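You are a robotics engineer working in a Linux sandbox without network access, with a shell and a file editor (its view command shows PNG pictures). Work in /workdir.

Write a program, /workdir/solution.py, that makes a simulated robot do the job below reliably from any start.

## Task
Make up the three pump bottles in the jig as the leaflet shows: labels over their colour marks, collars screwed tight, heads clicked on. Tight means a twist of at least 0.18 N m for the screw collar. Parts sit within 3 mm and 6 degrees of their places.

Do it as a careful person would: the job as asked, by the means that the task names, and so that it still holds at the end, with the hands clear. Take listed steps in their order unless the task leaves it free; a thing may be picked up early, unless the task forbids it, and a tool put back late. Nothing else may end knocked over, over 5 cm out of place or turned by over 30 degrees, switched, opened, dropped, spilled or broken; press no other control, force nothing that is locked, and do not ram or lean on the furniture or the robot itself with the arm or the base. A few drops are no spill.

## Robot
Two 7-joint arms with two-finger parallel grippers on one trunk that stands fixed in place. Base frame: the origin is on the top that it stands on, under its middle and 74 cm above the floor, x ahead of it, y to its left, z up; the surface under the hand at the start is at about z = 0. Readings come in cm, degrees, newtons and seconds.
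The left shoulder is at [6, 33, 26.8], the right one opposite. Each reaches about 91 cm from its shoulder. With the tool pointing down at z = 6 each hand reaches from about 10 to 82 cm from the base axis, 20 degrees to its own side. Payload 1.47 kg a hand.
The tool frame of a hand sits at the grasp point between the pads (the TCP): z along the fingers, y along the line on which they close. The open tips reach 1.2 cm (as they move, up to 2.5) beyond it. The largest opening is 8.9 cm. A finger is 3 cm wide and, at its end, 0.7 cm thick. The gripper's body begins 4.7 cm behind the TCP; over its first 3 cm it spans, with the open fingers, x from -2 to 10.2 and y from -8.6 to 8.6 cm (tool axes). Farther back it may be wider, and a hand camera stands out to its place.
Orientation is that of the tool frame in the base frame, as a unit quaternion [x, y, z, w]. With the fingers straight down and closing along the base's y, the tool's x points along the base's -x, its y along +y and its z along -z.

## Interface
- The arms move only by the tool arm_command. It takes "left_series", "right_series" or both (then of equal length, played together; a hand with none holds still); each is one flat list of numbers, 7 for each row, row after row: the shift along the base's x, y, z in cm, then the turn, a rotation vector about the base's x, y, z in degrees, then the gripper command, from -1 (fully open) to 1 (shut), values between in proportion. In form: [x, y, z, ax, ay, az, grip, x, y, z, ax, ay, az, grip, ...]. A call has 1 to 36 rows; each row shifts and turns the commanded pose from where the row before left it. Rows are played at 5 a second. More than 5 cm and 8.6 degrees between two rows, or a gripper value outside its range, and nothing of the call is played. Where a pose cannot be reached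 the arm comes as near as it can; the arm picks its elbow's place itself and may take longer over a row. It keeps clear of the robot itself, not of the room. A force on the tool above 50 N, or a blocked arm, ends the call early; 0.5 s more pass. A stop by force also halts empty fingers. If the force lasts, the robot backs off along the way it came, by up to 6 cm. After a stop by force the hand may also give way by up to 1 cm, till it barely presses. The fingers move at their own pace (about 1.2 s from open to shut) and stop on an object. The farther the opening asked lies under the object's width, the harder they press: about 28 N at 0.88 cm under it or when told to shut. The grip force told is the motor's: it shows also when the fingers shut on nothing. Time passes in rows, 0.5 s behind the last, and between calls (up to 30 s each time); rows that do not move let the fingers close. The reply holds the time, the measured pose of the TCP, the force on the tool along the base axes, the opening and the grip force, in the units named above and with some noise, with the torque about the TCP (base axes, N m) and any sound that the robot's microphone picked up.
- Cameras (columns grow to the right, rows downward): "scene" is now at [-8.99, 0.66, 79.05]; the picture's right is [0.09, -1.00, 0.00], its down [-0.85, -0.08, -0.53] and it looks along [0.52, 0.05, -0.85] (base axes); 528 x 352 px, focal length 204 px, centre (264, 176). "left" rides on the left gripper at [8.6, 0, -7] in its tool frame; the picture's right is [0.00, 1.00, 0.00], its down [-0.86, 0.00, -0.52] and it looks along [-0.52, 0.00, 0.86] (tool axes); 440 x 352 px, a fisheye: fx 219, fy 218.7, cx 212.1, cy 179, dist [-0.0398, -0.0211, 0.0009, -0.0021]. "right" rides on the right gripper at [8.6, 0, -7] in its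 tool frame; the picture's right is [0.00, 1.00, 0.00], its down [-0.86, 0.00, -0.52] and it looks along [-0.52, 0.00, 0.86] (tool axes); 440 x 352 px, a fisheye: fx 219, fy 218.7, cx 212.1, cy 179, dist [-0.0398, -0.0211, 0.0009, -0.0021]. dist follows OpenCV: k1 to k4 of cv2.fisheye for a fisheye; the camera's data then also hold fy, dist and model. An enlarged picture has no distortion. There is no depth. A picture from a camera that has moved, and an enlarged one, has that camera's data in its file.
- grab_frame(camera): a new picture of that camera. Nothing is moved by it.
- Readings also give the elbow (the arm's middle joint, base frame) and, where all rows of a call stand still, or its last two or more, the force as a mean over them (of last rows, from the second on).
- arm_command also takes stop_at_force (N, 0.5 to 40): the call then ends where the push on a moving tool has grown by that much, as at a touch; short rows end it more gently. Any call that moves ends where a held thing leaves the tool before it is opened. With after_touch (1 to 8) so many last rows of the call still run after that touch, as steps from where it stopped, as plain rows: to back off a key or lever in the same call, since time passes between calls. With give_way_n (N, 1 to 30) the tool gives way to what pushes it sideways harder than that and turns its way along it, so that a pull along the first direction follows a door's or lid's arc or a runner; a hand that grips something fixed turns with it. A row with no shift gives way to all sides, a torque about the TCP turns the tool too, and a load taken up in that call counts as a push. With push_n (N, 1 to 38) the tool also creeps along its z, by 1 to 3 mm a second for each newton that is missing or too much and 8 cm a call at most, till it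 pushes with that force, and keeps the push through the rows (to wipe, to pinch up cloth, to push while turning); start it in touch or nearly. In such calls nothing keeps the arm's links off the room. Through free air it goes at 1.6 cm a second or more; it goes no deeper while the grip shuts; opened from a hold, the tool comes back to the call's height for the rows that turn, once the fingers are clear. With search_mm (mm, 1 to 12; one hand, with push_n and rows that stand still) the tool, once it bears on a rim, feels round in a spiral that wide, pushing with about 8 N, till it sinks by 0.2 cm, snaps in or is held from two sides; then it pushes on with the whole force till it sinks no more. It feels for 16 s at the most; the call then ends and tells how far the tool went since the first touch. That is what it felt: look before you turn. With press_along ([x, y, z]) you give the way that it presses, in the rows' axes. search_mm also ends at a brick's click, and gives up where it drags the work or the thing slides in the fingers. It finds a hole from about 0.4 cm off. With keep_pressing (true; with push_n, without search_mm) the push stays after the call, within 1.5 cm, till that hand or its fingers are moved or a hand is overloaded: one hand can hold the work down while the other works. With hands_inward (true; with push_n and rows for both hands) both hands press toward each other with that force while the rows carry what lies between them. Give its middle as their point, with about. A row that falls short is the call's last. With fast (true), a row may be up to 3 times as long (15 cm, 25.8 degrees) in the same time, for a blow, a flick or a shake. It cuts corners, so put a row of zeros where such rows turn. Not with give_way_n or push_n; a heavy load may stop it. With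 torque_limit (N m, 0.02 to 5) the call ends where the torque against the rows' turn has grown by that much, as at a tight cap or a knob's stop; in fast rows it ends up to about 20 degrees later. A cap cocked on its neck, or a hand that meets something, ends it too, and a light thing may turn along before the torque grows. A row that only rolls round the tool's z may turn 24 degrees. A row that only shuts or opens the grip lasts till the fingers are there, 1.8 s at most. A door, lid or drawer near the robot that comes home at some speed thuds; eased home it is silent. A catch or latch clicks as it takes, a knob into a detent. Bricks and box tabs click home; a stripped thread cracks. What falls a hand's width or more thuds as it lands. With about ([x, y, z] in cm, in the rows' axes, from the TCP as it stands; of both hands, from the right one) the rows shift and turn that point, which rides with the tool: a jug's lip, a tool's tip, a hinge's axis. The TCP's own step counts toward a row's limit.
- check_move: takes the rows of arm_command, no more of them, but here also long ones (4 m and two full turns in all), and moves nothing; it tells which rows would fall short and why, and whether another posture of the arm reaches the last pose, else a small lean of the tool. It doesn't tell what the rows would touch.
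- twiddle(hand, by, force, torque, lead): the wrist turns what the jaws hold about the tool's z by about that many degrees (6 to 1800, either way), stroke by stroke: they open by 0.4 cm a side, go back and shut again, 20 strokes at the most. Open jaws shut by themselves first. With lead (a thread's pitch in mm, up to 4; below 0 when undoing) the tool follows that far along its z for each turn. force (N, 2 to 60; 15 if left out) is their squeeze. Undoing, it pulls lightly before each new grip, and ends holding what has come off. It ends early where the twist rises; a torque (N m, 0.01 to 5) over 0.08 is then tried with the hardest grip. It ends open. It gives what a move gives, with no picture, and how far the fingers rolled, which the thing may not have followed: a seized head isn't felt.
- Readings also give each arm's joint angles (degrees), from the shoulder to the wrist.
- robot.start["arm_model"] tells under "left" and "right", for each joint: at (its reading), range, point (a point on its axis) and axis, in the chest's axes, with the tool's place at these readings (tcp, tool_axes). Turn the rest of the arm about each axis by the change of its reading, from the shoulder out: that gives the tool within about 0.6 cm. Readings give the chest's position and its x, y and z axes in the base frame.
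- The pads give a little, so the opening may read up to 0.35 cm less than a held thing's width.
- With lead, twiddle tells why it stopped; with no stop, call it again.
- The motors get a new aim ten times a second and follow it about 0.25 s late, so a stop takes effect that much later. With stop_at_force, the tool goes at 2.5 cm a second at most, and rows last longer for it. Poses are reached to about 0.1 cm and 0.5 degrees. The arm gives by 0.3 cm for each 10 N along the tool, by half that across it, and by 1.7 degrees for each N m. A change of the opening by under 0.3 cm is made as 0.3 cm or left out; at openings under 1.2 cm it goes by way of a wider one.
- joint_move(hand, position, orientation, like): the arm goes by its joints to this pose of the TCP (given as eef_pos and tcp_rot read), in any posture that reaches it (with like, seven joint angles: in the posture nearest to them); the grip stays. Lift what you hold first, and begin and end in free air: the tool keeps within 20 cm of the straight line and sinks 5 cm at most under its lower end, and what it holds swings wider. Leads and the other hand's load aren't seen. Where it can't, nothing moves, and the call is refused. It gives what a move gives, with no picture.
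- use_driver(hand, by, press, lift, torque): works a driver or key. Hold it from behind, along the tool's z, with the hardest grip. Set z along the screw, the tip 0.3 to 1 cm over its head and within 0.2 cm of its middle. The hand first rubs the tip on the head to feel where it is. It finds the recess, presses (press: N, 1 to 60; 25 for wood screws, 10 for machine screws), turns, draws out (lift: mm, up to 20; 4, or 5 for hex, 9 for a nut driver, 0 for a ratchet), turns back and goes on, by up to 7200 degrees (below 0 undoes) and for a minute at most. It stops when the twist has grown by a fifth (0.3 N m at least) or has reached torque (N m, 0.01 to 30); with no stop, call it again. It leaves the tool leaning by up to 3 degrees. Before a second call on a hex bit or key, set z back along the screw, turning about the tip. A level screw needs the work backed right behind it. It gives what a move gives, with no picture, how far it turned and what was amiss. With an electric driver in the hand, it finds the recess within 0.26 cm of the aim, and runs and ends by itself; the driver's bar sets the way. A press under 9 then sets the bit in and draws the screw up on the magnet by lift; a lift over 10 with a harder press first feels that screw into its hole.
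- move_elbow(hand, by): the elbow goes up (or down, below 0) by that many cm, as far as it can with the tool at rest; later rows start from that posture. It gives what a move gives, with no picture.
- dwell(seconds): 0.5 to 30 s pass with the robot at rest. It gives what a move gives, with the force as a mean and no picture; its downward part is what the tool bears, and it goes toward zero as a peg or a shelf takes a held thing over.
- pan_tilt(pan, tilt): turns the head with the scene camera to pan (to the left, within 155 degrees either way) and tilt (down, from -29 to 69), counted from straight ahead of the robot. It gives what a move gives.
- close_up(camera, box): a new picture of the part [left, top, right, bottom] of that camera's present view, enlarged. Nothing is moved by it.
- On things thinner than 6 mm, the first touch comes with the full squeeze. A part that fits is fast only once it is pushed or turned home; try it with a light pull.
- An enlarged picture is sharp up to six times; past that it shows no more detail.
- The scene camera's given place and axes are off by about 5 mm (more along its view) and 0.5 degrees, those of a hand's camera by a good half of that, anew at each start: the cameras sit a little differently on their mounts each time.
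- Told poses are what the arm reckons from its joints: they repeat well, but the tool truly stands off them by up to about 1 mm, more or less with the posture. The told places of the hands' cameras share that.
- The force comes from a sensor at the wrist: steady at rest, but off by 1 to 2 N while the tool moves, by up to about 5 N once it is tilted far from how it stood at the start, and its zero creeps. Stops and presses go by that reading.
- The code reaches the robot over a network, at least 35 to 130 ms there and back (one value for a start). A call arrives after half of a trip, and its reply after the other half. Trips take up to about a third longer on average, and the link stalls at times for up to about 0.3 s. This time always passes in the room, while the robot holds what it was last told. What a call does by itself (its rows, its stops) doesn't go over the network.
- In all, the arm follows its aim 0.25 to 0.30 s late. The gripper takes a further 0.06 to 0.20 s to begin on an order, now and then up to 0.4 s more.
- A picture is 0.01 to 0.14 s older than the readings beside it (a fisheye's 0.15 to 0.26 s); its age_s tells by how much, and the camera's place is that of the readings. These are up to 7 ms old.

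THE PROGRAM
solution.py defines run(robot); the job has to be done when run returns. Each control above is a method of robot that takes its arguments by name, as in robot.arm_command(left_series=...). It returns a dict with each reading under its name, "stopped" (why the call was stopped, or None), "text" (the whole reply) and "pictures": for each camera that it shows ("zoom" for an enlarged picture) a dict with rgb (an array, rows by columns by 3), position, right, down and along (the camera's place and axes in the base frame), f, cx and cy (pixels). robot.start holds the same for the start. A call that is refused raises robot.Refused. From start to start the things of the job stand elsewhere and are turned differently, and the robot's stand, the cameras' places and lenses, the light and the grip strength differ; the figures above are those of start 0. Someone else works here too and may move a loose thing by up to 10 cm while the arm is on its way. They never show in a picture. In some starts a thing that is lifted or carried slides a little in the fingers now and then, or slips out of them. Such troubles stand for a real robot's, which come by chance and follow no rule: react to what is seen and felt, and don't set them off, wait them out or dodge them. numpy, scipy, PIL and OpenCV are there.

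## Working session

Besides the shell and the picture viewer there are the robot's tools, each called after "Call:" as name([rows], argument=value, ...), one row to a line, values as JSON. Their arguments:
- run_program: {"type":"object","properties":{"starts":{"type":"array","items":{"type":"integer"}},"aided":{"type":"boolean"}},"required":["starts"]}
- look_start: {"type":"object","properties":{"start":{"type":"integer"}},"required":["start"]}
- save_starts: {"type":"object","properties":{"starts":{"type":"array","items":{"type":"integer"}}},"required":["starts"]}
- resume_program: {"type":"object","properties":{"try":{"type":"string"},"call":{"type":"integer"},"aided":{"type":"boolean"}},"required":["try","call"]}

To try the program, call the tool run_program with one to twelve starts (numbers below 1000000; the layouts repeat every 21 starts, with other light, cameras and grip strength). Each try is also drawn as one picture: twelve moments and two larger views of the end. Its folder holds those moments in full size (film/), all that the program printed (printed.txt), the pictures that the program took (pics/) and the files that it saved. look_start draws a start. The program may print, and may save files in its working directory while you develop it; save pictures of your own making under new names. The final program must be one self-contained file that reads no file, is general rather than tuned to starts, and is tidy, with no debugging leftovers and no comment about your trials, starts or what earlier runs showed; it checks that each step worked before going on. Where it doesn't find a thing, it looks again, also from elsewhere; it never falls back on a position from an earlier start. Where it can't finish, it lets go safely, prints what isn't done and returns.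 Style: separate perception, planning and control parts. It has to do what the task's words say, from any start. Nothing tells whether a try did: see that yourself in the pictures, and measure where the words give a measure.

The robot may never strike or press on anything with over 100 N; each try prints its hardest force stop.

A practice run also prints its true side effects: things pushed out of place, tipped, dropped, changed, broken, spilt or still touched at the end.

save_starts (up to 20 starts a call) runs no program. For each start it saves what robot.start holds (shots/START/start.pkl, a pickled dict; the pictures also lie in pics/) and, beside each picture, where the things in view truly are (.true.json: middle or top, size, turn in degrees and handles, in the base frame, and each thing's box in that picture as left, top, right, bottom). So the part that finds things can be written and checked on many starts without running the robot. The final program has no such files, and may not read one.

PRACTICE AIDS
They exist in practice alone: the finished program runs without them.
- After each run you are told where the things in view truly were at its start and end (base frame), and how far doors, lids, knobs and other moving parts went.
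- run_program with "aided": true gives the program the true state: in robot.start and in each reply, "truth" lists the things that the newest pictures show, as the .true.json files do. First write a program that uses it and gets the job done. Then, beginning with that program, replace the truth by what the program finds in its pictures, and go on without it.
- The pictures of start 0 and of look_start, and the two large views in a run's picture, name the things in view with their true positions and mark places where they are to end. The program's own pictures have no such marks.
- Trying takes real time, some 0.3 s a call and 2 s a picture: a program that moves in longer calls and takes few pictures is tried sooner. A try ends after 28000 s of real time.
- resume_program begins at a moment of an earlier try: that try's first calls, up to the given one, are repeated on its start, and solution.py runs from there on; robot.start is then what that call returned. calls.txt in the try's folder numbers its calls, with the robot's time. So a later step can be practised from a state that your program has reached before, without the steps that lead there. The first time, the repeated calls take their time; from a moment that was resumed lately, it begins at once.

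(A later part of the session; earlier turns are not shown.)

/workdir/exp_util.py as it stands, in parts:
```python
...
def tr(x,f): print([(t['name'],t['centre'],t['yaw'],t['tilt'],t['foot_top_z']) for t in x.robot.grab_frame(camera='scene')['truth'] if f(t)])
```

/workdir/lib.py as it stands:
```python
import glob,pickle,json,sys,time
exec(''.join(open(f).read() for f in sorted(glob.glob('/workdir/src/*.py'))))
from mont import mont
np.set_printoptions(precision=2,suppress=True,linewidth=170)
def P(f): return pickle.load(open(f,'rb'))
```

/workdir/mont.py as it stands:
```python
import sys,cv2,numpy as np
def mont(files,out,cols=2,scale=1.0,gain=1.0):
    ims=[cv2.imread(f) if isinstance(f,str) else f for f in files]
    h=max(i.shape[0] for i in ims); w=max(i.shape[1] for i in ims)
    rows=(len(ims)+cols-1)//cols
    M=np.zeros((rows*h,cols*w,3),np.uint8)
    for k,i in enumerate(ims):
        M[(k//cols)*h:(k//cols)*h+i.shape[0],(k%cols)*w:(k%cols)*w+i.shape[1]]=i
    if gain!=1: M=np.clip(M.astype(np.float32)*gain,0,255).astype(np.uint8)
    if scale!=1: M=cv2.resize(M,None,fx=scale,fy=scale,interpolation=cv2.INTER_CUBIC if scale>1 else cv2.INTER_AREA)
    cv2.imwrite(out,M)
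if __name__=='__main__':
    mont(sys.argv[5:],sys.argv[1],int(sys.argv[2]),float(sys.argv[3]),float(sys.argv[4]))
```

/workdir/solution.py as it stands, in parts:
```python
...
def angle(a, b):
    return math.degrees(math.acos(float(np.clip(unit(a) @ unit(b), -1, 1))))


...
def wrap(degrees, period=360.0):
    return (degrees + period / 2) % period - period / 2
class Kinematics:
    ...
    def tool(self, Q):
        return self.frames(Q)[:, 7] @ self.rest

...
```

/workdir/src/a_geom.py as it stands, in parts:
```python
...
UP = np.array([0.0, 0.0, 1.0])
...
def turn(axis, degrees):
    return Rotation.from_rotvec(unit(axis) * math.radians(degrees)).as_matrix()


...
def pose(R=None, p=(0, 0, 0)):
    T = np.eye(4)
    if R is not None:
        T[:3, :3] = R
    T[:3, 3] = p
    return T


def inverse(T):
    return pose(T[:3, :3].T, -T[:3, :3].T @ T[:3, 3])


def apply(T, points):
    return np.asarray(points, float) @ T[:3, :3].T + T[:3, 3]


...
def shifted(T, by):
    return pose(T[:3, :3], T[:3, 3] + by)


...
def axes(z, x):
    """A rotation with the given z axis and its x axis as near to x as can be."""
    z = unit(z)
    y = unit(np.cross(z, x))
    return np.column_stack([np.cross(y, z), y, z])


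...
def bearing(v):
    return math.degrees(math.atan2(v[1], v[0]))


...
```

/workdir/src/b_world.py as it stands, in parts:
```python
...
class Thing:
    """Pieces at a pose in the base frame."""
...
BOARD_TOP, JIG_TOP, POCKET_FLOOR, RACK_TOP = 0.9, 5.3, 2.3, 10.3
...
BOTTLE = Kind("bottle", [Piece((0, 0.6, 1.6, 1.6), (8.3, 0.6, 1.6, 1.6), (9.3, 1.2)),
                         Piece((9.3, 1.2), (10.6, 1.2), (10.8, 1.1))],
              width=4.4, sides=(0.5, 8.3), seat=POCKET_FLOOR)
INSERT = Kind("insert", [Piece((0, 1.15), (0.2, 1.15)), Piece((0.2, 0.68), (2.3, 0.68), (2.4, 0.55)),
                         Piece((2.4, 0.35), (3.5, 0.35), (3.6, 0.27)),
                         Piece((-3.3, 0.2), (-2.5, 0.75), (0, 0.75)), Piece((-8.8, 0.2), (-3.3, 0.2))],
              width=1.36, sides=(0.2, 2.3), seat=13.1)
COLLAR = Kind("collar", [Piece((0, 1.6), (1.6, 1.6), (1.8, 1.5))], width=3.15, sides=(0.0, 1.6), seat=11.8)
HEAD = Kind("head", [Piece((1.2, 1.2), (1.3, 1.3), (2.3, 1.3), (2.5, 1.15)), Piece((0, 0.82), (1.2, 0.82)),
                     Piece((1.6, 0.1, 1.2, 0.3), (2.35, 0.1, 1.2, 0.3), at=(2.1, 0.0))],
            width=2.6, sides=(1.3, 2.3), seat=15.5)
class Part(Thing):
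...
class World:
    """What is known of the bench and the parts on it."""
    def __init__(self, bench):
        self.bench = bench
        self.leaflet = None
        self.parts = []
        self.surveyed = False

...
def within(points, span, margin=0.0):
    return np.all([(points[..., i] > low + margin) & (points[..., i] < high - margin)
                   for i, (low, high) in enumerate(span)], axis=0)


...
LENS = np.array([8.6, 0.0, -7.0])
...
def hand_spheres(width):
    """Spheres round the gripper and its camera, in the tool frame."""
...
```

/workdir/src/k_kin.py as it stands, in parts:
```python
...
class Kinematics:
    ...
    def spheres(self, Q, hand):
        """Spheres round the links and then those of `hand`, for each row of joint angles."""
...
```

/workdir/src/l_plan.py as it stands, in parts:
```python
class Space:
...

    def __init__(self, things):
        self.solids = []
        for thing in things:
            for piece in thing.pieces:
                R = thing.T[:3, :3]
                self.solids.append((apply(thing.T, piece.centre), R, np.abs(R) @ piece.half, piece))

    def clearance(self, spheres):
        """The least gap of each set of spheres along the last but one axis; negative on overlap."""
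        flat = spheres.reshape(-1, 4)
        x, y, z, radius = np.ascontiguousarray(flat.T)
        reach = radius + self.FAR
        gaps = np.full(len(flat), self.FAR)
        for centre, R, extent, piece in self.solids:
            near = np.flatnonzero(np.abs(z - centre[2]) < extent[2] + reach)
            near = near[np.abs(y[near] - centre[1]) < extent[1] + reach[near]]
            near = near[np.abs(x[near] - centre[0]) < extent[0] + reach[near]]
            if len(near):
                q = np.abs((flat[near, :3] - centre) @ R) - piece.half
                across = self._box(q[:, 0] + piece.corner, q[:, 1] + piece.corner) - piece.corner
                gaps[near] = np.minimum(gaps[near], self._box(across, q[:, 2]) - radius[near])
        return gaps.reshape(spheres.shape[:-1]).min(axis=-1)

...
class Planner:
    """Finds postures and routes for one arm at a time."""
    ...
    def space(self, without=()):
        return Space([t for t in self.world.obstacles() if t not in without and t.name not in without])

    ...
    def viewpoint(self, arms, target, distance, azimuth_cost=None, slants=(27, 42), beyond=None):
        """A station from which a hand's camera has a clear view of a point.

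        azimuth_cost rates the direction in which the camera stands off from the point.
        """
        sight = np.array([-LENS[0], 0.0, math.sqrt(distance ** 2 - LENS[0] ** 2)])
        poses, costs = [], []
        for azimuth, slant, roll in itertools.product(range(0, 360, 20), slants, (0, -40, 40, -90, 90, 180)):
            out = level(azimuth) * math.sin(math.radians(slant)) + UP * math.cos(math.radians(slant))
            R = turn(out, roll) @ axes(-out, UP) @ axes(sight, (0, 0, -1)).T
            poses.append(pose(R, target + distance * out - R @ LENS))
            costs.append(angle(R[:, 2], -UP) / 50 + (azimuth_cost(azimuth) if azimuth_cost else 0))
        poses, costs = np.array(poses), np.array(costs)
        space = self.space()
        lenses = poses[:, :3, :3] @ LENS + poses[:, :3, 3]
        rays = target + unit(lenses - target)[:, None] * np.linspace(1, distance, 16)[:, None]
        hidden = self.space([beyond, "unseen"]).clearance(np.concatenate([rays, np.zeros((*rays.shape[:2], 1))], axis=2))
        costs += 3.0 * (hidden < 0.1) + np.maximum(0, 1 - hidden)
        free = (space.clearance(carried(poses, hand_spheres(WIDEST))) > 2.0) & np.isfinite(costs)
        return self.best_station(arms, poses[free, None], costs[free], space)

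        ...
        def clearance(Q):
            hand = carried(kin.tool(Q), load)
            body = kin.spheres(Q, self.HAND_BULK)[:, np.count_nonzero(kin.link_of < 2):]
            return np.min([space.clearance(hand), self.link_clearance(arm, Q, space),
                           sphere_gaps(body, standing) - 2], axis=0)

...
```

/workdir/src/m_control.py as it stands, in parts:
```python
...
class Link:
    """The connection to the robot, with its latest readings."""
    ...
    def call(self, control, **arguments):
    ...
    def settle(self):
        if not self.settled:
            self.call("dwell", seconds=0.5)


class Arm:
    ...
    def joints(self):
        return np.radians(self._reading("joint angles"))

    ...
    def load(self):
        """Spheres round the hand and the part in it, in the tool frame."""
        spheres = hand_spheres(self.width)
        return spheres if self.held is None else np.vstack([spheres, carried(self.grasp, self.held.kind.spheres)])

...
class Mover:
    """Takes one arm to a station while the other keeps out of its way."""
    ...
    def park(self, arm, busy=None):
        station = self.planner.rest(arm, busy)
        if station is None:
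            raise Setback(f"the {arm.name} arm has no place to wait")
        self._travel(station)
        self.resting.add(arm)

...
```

```bash
cd /workdir && cat > src/c_view.py <<'E'


# ---------------------------------------------------------------------------------------------
# Perception: pictures, and the poses of the things in them.
# ---------------------------------------------------------------------------------------------

class Camera:
    """What has been learnt of a camera: the error of its told pose and its colour cast."""

    def __init__(self, name):
        self.name = name
        self.correction = np.eye(4)
        self.white = None


class View:
    """A picture, with the spheres that the robot filled when it was taken."""

    def __init__(self, camera, picture, robot_spheres):
        self.camera, self.robot_spheres = camera, robot_spheres
        self.rgb = np.asarray(picture["rgb"], np.uint8)
        self.size = np.array(self.rgb.shape[1::-1])
        told = np.column_stack([picture["right"], picture["down"], picture["along"]])
        self.told = pose(Rotation.from_matrix(told).as_matrix(), picture["position"])
        self.focal = np.array([picture["f"], picture.get("fy", picture["f"])])
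        self.centre = np.array([picture["cx"], picture["cy"]]) - 0.5
        self.distortion = picture["dist"] if picture.get("model") == "fisheye" else None
        self.maps = {}

    @property
    def T(self):
        return self.told @ self.camera.correction

    @property
    def eye(self):
        return self.T[:3, 3]

    def local(self, points, T=None):
        T = self.T if T is None else T
        return (np.asarray(points, float) - T[:3, 3]) @ T[:3, :3]

    def pixels(self, local):
        if self.distortion is None:
            return self.centre + self.focal * local[..., :2] / np.maximum(local[..., 2:], 1e-2)
        radius = np.linalg.norm(local[..., :2], axis=-1, keepdims=True) + 1e-9
        slant = np.arctan2(radius, local[..., 2:])
        bent = slant * np.polyval([*self.distortion[::-1], 1], np.minimum(slant, 1.3) ** 2)
        return self.centre + self.focal * local[..., :2] * bent / radius

    def project(self, points):
        return self.pixels(self.local(points))

    def scale(self, point):
        """Pixels to a cm at a point."""
        local = self.local(point)
        return self.focal[0] / max(local[2] if self.distortion is None else np.linalg.norm(local), 1.0)

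    def sample(self, image, pixels):
        rows = np.asarray(pixels, np.float32).reshape(len(pixels), -1, 2)
        values = cv2.remap(image, rows, None, cv2.INTER_LINEAR, borderMode=cv2.BORDER_REPLICATE)
        return values.reshape(np.shape(pixels)[:-1] + image.shape[2:])

    def inside(self, pixels):
        """Which pixels lie in the picture and, for a fisheye, in its lit circle."""
        good = np.all((pixels > 1) & (pixels < self.size - 2), axis=-1)
        if self.distortion is not None:
            good &= np.linalg.norm((pixels - self.centre) / self.focal, axis=-1) < 0.93
        return good

    def paint(self, mask, points):
        """Fills the picture of a convex body."""
        local = self.local(points)
        local = local[local[:, 2] > 0.1 * np.linalg.norm(local, axis=1)]
        if len(local) >= 3:
            rim = local[cv2.convexHull((local[:, :2] / local[:, 2:]).astype(np.float32), returnPoints=False)[:, 0]]
            rim = np.linspace(rim, np.roll(rim, -1, axis=0), 6, endpoint=False, axis=1).reshape(-1, 3)
            cv2.fillPoly(mask, [np.rint(self.pixels(rim) * 8).astype(np.int32)], 1, shift=3)

    def robot_mask(self):
        if "robot" not in self.maps:
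            mask = np.zeros(self.rgb.shape[:2], np.uint8)
            around = np.arange(12) * np.pi / 6
            for *centre, radius in self.robot_spheres:
                out = np.array(centre) - self.eye
                if out @ self.T[:3, 2] > 0 and np.linalg.norm(out) > radius + 1:
                    R = axes(out, self.T[:3, 0] + 0.01)
                    self.paint(mask, centre + 1.1 * radius * (np.outer(np.cos(around), R[:, 0])
                                                             + np.outer(np.sin(around), R[:, 1])))
            self.maps["robot"] = cv2.dilate(mask, np.ones((5, 5), np.uint8))
        return self.maps["robot"]

    def cover(self, things=()):
        """A mask of the pixels that the robot or one of the things takes up."""
        mask = self.robot_mask().copy()
        for thing in things:
            for piece in thing.pieces:
                self.paint(mask, apply(thing.T, piece.points))
        return mask

    def read(self, image, points, cover):
        """The image's values at points of the room, and which of the points are in plain view."""
        local = self.local(points)
        pixels = self.pixels(local)
        seen = self.inside(pixels) & (local[..., 2] > 1) & (self.sample(cover, pixels) == 0)
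        return self.sample(image, pixels), seen


def grid(xs, ys, z, step):
    """Points of a level grid, with x along the first axis."""
    X, Y = np.meshgrid(np.arange(xs[0], xs[1] + 1e-6, step), np.arange(ys[0], ys[1] + 1e-6, step), indexing="ij")
    return np.stack([X, Y, np.full_like(X, z)], axis=-1)


def find_bench(view):
    """The rough bench frame, from the blue board with the pale jig on it, and how well they match."""
    rgb = view.rgb.astype(np.float32) + 4
    blueness, cover, step = np.log(rgb[..., 2] / rgb[..., 0]), view.cover(), 0.5
    near = grid((-22, 18), (-42, 42), 0, step)
    on_jig = within(near, ((-4.5, 4.5), (-13.5, 13.5)))
    by_jig = within(near, ((-6, 9), (-16, 16)))
    board = np.where(within(near, BOARD_SPAN), 1.0 * ~by_jig, -1.0)
    jig = np.where(on_jig, -1.0, 1.0 * within(near, ((-4.5, 7.5), (-17, 17))))
    best = (-1.0, None)
    for yaw in range(-12, 13, 2):
        frame = pose(turn(UP, yaw))
        places = apply(frame, grid((-5, 80), (-80, 70), 0, step))
        score = 0
        for template, height in ((board, BOARD_TOP), (jig, JIG_TOP)):
            values, seen = view.read(blueness, places + height * UP, cover)
            low, high = np.percentile(values[seen], (30, 93))
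            signed = np.clip((values - (low + high) / 2) / (high - low) * 4, -1, 1) * seen
            score = score + cv2.matchTemplate(signed.astype(np.float32), template.astype(np.float32), cv2.TM_CCORR)
        score /= np.abs(board).sum() + np.abs(jig).sum()
        i, j = np.unravel_index(np.argmax(score), score.shape)
        if score[i, j] > best[0]:
            best = (score[i, j], shifted(frame, places[i, j] - apply(frame, near[0, 0])))
    return best[1], best[0]


def find_leaflet(view, bench):
    """The pose of the leaning leaflet: the band of white paper and black print behind the board."""
    rgb = view.rgb.astype(np.float32) + 4
    grey = np.log(rgb.mean(axis=2))
    print_ = np.minimum(cv2.morphologyEx(grey, cv2.MORPH_BLACKHAT, np.ones((5, 5), np.uint8)), 0.3)
    plane = bench @ pose(turn((0, 1, 0), LEAFLET_LEAN), (LEAFLET_FOOT, 0, 0))
    sheet = grid((4, LEAFLET_LENGTH - 2), (-45, 45), 0, 0.5)[..., ::-1]
    cover = view.cover([Thing("rack", FIXTURES["rack"], shifted(bench, 3 * UP))])
    score = 0
    for image in (grey + print_, print_, np.log(rgb[..., 2] / rgb[..., 0])):
        values, seen = view.read(image, apply(plane, sheet), cover)
        score = score + ((values - values[seen].mean()) / values[seen].std() * seen).sum(axis=0)
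    offset = sheet[0, np.argmax(np.convolve(score, np.ones(int(4 * LEAFLET_HALF) + 1), "same")), 1]
    return plane @ pose(None, (0, offset, 0))
E
cat > t2.py <<'E'
from lib import *
class R0:
    Refused=Exception
    def __init__(s,st): s.start=st
def truth(s):
    T={}
    for c in ['scene','left','right']:
        for t in json.load(open(f'shots/{s}/pics/000_{c}.true.json'))['things']: T[(t['name'],tuple(t['centre']))]=t
    return list(T.values())
if __name__=='__main__':
  M=[]
  for s in [*range(20),*range(21,41)]:
    st=P(f'shots/{s}/start.pkl'); L=Link(R0(st)); arms=[Arm(L,h) for h in('left','right')]
    sp=np.vstack([a.kin.spheres(a.joints[None],a.load())[0] for a in arms])
    v=View(Camera('scene'),st['pictures']['scene'],sp); t0=time.time()
    b,q=find_bench(v); tr={t['name']:t for t in truth(s)}
    lf=find_leaflet(v,b)
    print(s,b[:2,3]-tr['bottle jig']['centre'][:2],round(bearing(b[:,0])),round(q,2),round(lf[1,3]-tr['pump bottle leaflet']['centre'][1],1),round(time.time()-t0,2))
    for a in arms:
        M.append(inverse(a.tool)@View(Camera('x'),st['pictures'][a.name],sp).told)
  np.set_printoptions(precision=4); print(np.mean(M,0),np.std(M,0))
E
python3 t2.py
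```

```text
0 [ 0.  -0.5] 0 0.79 0.3 0.31
1 [0. 0.] 0 0.68 0.2 0.28
2 [0.  1.5] 0 0.77 1.5 0.27
3 [-1.  0.] 0 0.78 0.9 0.27
4 [0. 0.] 0 0.8 0.7 0.26
5 [ 0.75 -0.3 ] 2 0.56 -0.9 0.27
6 [-1.5  0. ] 0 0.79 0.9 0.26
7 [0.5 0.5] 0 0.8 1.1 0.28
8 [ 0. -1.] 0 0.61 -0.7 0.27
9 [-0.8   0.33] 2 0.75 0.9 0.27
10 [ 0.  -0.5] 0 0.74 -0.1 0.27
11 [-0.5 -0.5] 0 0.85 -0.5 0.27
12 [0.  0.5] 0 0.84 0.8 0.27
13 [ 0.5 -0.5] 0 0.8 0.0 0.28
14 [ 0.5 -0.5] 0 0.82 -0.2 0.27
15 [0.5 0. ] 0 0.72 0.2 0.28
16 [0. 1.] 0 0.81 1.8 0.28
17 [0. 0.] 0 0.77 -0.1 0.27
18 [ 0.  -0.5] 0 0.82 -0.1 0.28
19 [-0.28 -0.15] 2 0.75 0.2 0.27
21 [-1.   0.5] 0 0.81 0.3 0.28
22 [ 0.  -0.5] 0 0.64 0.2 0.27
23 [0. 1.] 0 0.77 1.0 0.28
24 [ 0.  -1.5] 0 0.79 -0.6 0.32
25 [1.5 0.5] 0 0.74 0.7 0.41
26 [0.  0.5] 0 0.6 1.0 0.32
27 [ 0.5 -1. ] 0 0.8 -0.6 0.29
28 [2.05 0.42] 2 0.67 0.1 0.27
29 [0. 0.] 0 0.65 0.8 0.28
30 [ 0.  -0.5] 0 0.78 0.5 0.27
31 [-0.5  0. ] 0 0.77 0.4 0.26
32 [-0.5  0. ] 0 0.84 0.0 0.27
33 [0.5 1. ] 0 0.85 1.3 0.33
34 [-0.5  0. ] 0 0.78 0.0 0.28
35 [0.5 0.5] 0 0.82 0.3 0.27
36 [ 1. -1.] 0 0.73 -0.8 0.3
37 [-0.5 -0.5] 0 0.8 -0.2 0.28
38 [ 1.  -0.5] 0 0.75 -0.1 0.31
39 [ 0.5 -0.5] 0 0.81 -0.1 0.4
40 [-0.5 -0.5] 0 0.78 -0.2 0.28
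[[ 0.0001 -0.8559 -0.5171  8.6231]
 [ 1.      0.      0.0002 -0.0077]
 [-0.0001 -0.5171  0.8559 -7.0015]
 [ 0.      0.      0.      1.    ]] [[0.001  0.0005 0.0008 0.0547]
 [0.     0.0011 0.001  0.059 ]
 [0.0011 0.0008 0.0005 0.0591]
 [0.     0.     0.     0.    ]]
```

```bash
cd /workdir && python3 - <<'E'
s=open('src/l_plan.py').read()
s=s.replace('''    def __init__(self, things):
        self.solids = []''','''    def __init__(self, things, doubt=0.0):
        self.solids, self.doubt = [], doubt''')
s=s.replace('''        reach = radius + self.FAR
''','''        radius = radius + self.doubt
        reach = radius + self.FAR
''')
s=s.replace('''if t not in without and t.name not in without])''','''if t not in without and t.name not in without],
                     self.world.doubt)''')
open('src/l_plan.py','w').write(s)
s=open('src/b_world.py').read()
s=s.replace('''        self.bench = bench
''','''        self.bench = bench
        self.doubt = 2.0
''')
open('src/b_world.py','w').write(s)
E
cat > src/p_eyes.py <<'E'


# ---------------------------------------------------------------------------------------------
# Looking: moves the cameras and keeps the world up to date.
# ---------------------------------------------------------------------------------------------

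class Cameras:
    """Takes pictures."""

    def __init__(self, link, arms):
        self.link, self.arms = link, {arm.name: arm for arm in arms}
        self.cameras = {name: Camera(name) for name in ("scene", *self.arms)}
        self.pictures = dict(link.readings["pictures"])
        self.mounts = {name: inverse(arm.tool) @ self._view(name, self.pictures[name]).told
                       for name, arm in self.arms.items()}

    def _view(self, name, picture):
        spheres = [arm.kin.spheres(arm.joints[None], hand_spheres(arm.width))[0] for arm in self.arms.values()]
        return View(self.cameras[name], picture, np.vstack(spheres))

    def whole(self, name):
        self.link.settle()
        self.pictures[name] = self.link.call("grab_frame", camera=name)["pictures"][name]
        return self._view(name, self.pictures[name])

    def close(self, name, point, radius):
        """An enlarged picture of a ball of that radius round a point."""
        self.link.settle()
        frame = View(self.cameras[name], self.pictures[name], None)
        if name in self.arms:
            frame.told = self.arms[name].tool @ self.mounts[name]
        local = frame.local(point)
        half = frame.focal[0] * radius / np.linalg.norm(local) * (np.ones(2) if name in self.arms else (1.5, 1.0))
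        half = np.minimum(half * max(1, frame.size[0] / 12 / half[0]), frame.size / 2 - 1)
        middle = np.clip(frame.pixels(local), half, frame.size - half)
        reply = self.link.call("close_up", camera=name, box=[*map(float, middle - half), *map(float, middle + half)])
        return self._view(name, reply["pictures"]["zoom"])
E
cat > dev.py <<'E'


import pickle as _pickle, time as _time, traceback as _tb
np.set_printoptions(precision=2, suppress=True, linewidth=170)
def _pack(r):
    r = dict(r)
    if r.get('pictures'):
        r['pictures'] = {k: dict(p, rgb=cv2.imencode('.png', np.ascontiguousarray(p['rgb']))[1].tobytes()) for k, p in r['pictures'].items()}
    return r
class Recorder:
    def __init__(s, robot):
        s.robot = robot; s.start = robot.start; s.Refused = robot.Refused; s.n = 0
        s.write(('start', {}, _pack(robot.start)))
    def write(s, e):
        with open('log.pkl', 'ab') as f: _pickle.dump(e, f)
    def note(s, *a): s.write(('note', a, None))
    def __getattr__(s, name):
        def f(**kw):
            s.n += 1
            try: r = getattr(s.robot, name)(**kw)
            except s.Refused as e:
                s.write((name, kw, str(e))); print('   REFUSED', s.n, name, e); raise
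            s.write((name, kw, _pack(r))); return r
        return f
E
cat > build.py <<'E'
import glob,sys
src=''.join(open(f).read() for f in sorted(glob.glob('/workdir/src/*.py')))
for f in sys.argv[1:]: src+=open(f).read()
open('/workdir/solution.py','w').write(src); compile(src,'solution.py','exec'); print(len(src.splitlines()),'lines')
E
cat > gather.py <<'E'

def true_pose(t):
    name=t['name']; kind=BOTTLE if 'refill' in name else INSERT if 'insert' in name else COLLAR if 'collar' in name else HEAD if 'head' in name else None
    if kind is None: return None
    R=turn(UP,t['yaw']-90)
    T=pose(R,np.array(t['centre'])-R@(kind.middle+((1.05,0,0) if kind is HEAD else 0)))
    return Part(kind,T,name.split()[0] if kind is BOTTLE else None)
def run(robot):
    t0=_time.time(); robot=Recorder(robot)
    link=Link(robot); arms=[Arm(link,h) for h in('left','right')]; cams=Cameras(link,arms)
    v=cams._view('scene',cams.pictures['scene']); bench,q=find_bench(v)
    world=World(bench); world.leaflet=find_leaflet(v,bench)
    pl=Planner(world,arms); mv=Mover(pl)
    truth={}
    def upd():
        for t in link.readings.get('truth',[]): truth[(t['name'],tuple(np.round(t['centre'])))]=t
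    upd()
    def view(arms_,X,d,az,slants=(27,42),w=30,beyond=None):
        c=_time.process_time()
        st=pl.viewpoint(arms_,X,d,(lambda a:abs(wrap(a-az))/w) if az is not None else None,slants,beyond)
        if st is None: print('no view',X,az); return None
        c1=_time.process_time()
        try: mv.go(st)
        except Setback as e: print('SETBACK',e); return None
        a=st.arm; lens=apply(a.tool,LENS)
        print(robot.n,link.readings['time'],a.name,'az',az,round(bearing(lens-X)),'tilt',round(angle(a.tool[:3,2],-UP)),'cost %.1f'%st.cost,'dq',np.degrees(a.joints-st.trace[0]).round(),'cpu %.1f %.1f'%(c1-c,_time.process_time()-c1))
        return a
    for a in arms:
        try: mv.park(a)
        except Setback as e: print('SETBACK',e)
    robot.note('scene'); cams.whole('scene'); upd(); cams.close('scene',bench[:3,3]+5*UP,14)
    for a in arms:
        s=a.kin.side; X=bench[:3,3]+JIG_TOP*UP
        home=bearing(a.kin.shoulder-X)
        for az in (home+180,home+90,home,home-90):
            if view([a],X,32,az,(22,35)):
                robot.note('jig',a.name); cams.close(a.name,X,15); cams.whole(a.name); upd()
        for p,az in (((3,s*32,0),0),((-8,s*34,0),-90*s),((5,s*30,0),180)):
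            if view([a],apply(bench,p),40,az,(15,27)):
                robot.note('survey',a.name); cams.whole(a.name); upd(); cams.close(a.name,apply(bench,p),26)
        world.doubt=0
        if a is arms[0]: world.bench=pose(None,[t for t in truth.values() if 'jig' in t['name']][0]['centre']*np.array([1,1,0]))
    world.parts=[p for p in map(true_pose,truth.values()) if p]; world.surveyed=True
    print(len(world.parts),'parts')
    for p in sorted(world.parts,key=lambda p:p.middle[1]):
        if p.kind is INSERT and abs(p.middle[1]-world.bench[1,3]-27)>2: continue
        X=p.middle if p.kind is not INSERT else p.T[:3,3]+1.5*UP
        d=26 if p.kind is BOTTLE else 20; r=p.kind.size+1.5 if p.kind is not INSERT else 4
        a=view([arms[int(X[1]<0)]],X,d,None,beyond=p)
        if not a: continue
        robot.note('part',p.name,X); cams.close(a.name,X,r)
        az=bearing(apply(a.tool,LENS)-X)
        st=pl.viewpoint([a],X,d,lambda z:max(0,110-abs(wrap(z-az)))/25,beyond=p)
        if st:
            try: mv.go(st); robot.note('part',p.name,X); cams.close(a.name,X,r)
            except Setback as e: print('SETBACK',e)
    print('real',_time.time()-t0)
E
python3 build.py dev.py gather.py && cat > fake.py <<'E'
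# kinematic dry run without pictures
from lib import *
import os
exec(open('dev.py').read())
class Fake:
    class Refused(Exception): pass
    def __init__(s,n):
        s.start=P(f'/workdir/shots/{n}/start.pkl'); T={}
        for c in ['scene','left','right']:
            for t in json.load(open(f'/workdir/shots/{n}/pics/000_{c}.true.json'))['things']: T[(t['name'],tuple(t['centre']))]=t
        s.start['truth']=list(T.values()); s.r=dict(s.start)
    def joint_move(s,hand,position,orientation,like):
        s.r.update({hand+'_eef_pos':position,hand+'_tcp_rot':orientation,hand+'_joint angles':like}); s.r['time']+=3; return dict(s.r)
    def dwell(s,seconds): return dict(s.r)
    def grab_frame(s,camera): return dict(s.r)
    def close_up(s,camera,box): return dict(s.r,pictures={'zoom':s.start['pictures'][camera]})
if __name__=='__main__':
    exec(open('gather.py').read()); Recorder.write=lambda s,e:None; _pack=lambda r:r
    for n in sys.argv[1:]: run(Fake(int(n)))
E
python3 fake.py 5
```

```text
1025 linesTraceback (most recent call last):
  File "/workdir/fake.py", line 19, in <module>
    for n in sys.argv[1:]: run(Fake(int(n)))
                           ~~~^^^^^^^^^^^^^^
  File "<string>", line 31, in run
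  File "<string>", line 940, in close
TypeError: can't multiply sequence by non-int of type 'numpy.float64'
```

```bash
cd /workdir && sed -i 's/(np.ones(2) if name in self.arms else (1.5, 1.0))/np.array([1 if name in self.arms else 1.5, 1])/' src/p_eyes.py && python3 fake.py 5 13 | cut -c1-150; wc -l src/*
```

```text
10 21.0 left az 298.1170224465898 -80 tilt 6 cost 6.8 dq [ 0.  0.  0.  0.  0.  0. -0.] cpu 0.3 1.3
14 24.0 left az 208.11702244658977 -160 tilt 6 cost 5.7 dq [0. 0. 0. 0. 0. 0. 0.] cpu 0.2 0.0
18 27.0 left az 118.11702244658976 120 tilt 14 cost 5.8 dq [0. 0. 0. 0. 0. 0. 0.] cpu 0.2 0.0
22 30.0 left az 28.117022446589758 20 tilt 14 cost 5.9 dq [0. 0. 0. 0. 0. 0. 0.] cpu 0.2 0.0
26 33.0 left az 0 -40 tilt 10 cost 7.6 dq [0. 0. 0. 0. 0. 0. 0.] cpu 0.2 0.0
30 36.0 left az -90.0 -80 tilt 3 cost 6.5 dq [0. 0. 0. 0. 0. 0. 0.] cpu 0.2 0.0
34 39.0 left az 180 180 tilt 10 cost 6.3 dq [ 0.  0. -0.  0.  0.  0.  0.] cpu 0.2 0.0
39 45.0 right az 22.995903575854953 20 tilt 6 cost 0.5 dq [ 0. -0.  0.  0.  0.  0.  0.] cpu 0.2 0.2
43 48.0 right az -67.00409642414505 -60 tilt 6 cost 0.6 dq [0. 0. 0. 0. 0. 0. 0.] cpu 0.2 0.0
47 51.0 right az -157.00409642414505 -160 tilt 14 cost 0.7 dq [0. 0. 0. 0. 0. 0. 0.] cpu 0.2 0.0
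51 54.0 right az -247.00409642414505 120 tilt 6 cost 0.8 dq [0. 0. 0. 0. 0. 0. 0.] cpu 0.2 0.0
56 60.0 right az 0 0 tilt 3 cost 5.5 dq [0. 0. 0. 0. 0. 0. 0.] cpu 0.2 0.1
60 63.0 right az 90.0 80 tilt 3 cost 4.5 dq [ 0.  0.  0.  0. -0.  0.  0.] cpu 0.2 0.0
64 66.0 right az 180 -180 tilt 3 cost 4.4 dq [0. 0. 0. 0. 0. 0. 0.] cpu 0.2 0.0
12 parts
70 75.0 right az None -180 tilt 17 cost 0.5 dq [0. 0. 0. 0. 0. 0. 0.] cpu 0.3 0.5
79 90.0 right az None 40 tilt 2 cost 0.2 dq [0. 0. 0. 0. 0. 0. 0.] cpu 0.2 0.3
85 96.0 right az None 20 tilt 36 cost 1.0 dq [ 0.  0.  0.  0.  0.  0. -0.] cpu 0.6 0.0
91 102.0 right az None -100 tilt 8 cost 0.3 dq [0. 0. 0. 0. 0. 0. 0.] cpu 0.2 0.0
98 111.0 right az None 140 tilt 2 cost 0.4 dq [-0.  0.  0.  0.  0.  0.  0.] cpu 0.2 0.0
106 123.0 right az None 0 tilt 2 cost 0.1 dq [0. 0. 0. 0. 0. 0. 0.] cpu 0.2 0.0
112 129.0 right az None 120 tilt 2 cost 0.1 dq [0. 0. 0. 0. 0. 0. 0.] cpu 0.2 0.0
118 135.0 right az None 20 tilt 8 cost 0.3 dq [ 0. -0.  0.  0.  0.  0.  0.] cpu 0.2 0.0
125 144.0 left az None -40 tilt 2 cost 0.2 dq [0. 0. 0. 0. 0. 0. 0.] cpu 0.2 0.2
131 150.0 left az None 100 tilt 8 cost 0.3 dq [0. 0. 0. 0. 0. 0. 0.] cpu 0.2 0.0
real 11.431044578552246
7 12.0 left az 310.66780512321793 -40 tilt 6 cost 5.8 dq [0. 0. 0. 0. 0. 0. 0.] cpu 0.2 0.1
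11 15.0 left az 220.66780512321796 -140 tilt 6 cost 5.4 dq [0. 0. 0. 0. 0. 0. 0.] cpu 0.2 0.0
15 18.0 left az 130.66780512321796 140 tilt 14 cost 5.9 dq [0. 0. 0. 0. 0. 0. 0.] cpu 0.2 0.0
19 21.0 left az 40.66780512321796 40 tilt 6 cost 5.6 dq [0. 0. 0. 0. 0. 0. 0.] cpu 0.2 0.0
23 24.0 left az 0 -40 tilt 10 cost 7.6 dq [0. 0. 0. 0. 0. 0. 0.] cpu 0.2 0.0
27 27.0 left az -90.0 -80 tilt 3 cost 6.5 dq [0. 0. 0. 0. 0. 0. 0.] cpu 0.2 0.0
31 30.0 left az 180 -180 tilt 10 cost 6.3 dq [0. 0. 0. 0. 0. 0. 0.] cpu 0.2 0.0
36 36.0 right az 38.89686707139728 40 tilt 6 cost 0.4 dq [ 0.  0.  0.  0. -0.  0.  0.] cpu 0.2 0.2
40 39.0 right az -51.10313292860272 -60 tilt 6 cost 0.7 dq [0. 0. 0. 0. 0. 0. 0.] cpu 0.2 0.0
44 42.0 right az -141.10313292860272 -140 tilt 14 cost 0.7 dq [0. 0. 0. 0. 0. 0. 0.] cpu 0.2 0.0
48 45.0 right az -231.10313292860272 120 tilt 6 cost 0.9 dq [0. 0. 0. 0. 0. 0. 0.] cpu 0.2 0.0
53 51.0 right az 0 0 tilt 3 cost 5.0 dq [-0.  0.  0.  0.  0.  0.  0.] cpu 0.2 0.1
57 54.0 right az 90.0 80 tilt 3 cost 4.5 dq [0. 0. 0. 0. 0. 0. 0.] cpu 0.2 0.0
61 57.0 right az 180 -180 tilt 10 cost 4.5 dq [0. 0. 0. 0. 0. 0. 0.] cpu 0.2 0.0
12 parts
65 60.0 right az None 20 tilt 36 cost 1.0 dq [0. 0. 0. 0. 0. 0. 0.] cpu 0.2 0.0
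73 72.0 right az None -60 tilt 2 cost 0.3 dq [0. 0. 0. 0. 0. 0. 0.] cpu 0.2 0.1
79 78.0 right az None 0 tilt 17 cost 0.7 dq [0. 0. 0. 0. 0. 0. 0.] cpu 0.2 0.0
86 87.0 right az None 120 tilt 2 cost 0.2 dq [ 0.  0.  0.  0.  0.  0. -0.] cpu 0.2 0.0
93 96.0 right az None -60 tilt 8 cost 0.2 dq [0. 0. 0. 0. 0. 0. 0.] cpu 0.2 0.0
99 102.0 right az None 80 tilt 2 cost 0.2 dq [ 0.  0.  0.  0.  0.  0. -0.] cpu 0.2 0.0
106 111.0 left az None -40 tilt 2 cost 0.3 dq [0. 0. 0. 0. 0. 0. 0.] cpu 0.2 0.2
112 117.0 left az None 100 tilt 2 cost 0.1 dq [ 0. -0.  0.  0.  0.  0.  0.] cpu 0.2 0.0
118 123.0 left az None -160 tilt 8 cost 0.4 dq [0. 0. 0. 0. 0. 0. 0.] cpu 0.2 0.0
124 129.0 left az None -20 tilt 8 cost 0.4 dq [0. 0. 0. 0. 0. 0. 0.] cpu 0.2 0.0
real 8.594231128692627
   88 src/a_geom.py
  192 src/b_world.py
  153 src/c_view.py
   94 src/k_kin.py
  246 src/l_plan.py
  134 src/m_control.py
   37 src/p_eyes.py
  944 total
```

```bash
cd /workdir && python3 - <<'E'
s=open('src/l_plan.py').read()
s=s.replace('''np.linspace(1, distance, 16)[:, None]
        hidden = self.space([beyond, "unseen"]).clearance(np.concatenate([rays, np.zeros((*rays.shape[:2], 1))], axis=2))
''','''np.linspace(1.5, distance, 16)[:, None]
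        rays = np.concatenate([rays, np.full((*rays.shape[:2], 1), -self.world.doubt)], axis=2)
        hidden = self.space([beyond, "unseen"]).clearance(rays)
''')
open('src/l_plan.py','w').write(s)
E
sed -i 's/(3,s\*32,0)/(3,s*32,2)/; s/(-8,s\*34,0)/(-8,s*34,2)/; s/(5,s\*30,0)/(0,s*30,2)/' gather.py; python3 build.py dev.py gather.py
```

```text
1026 lines
```

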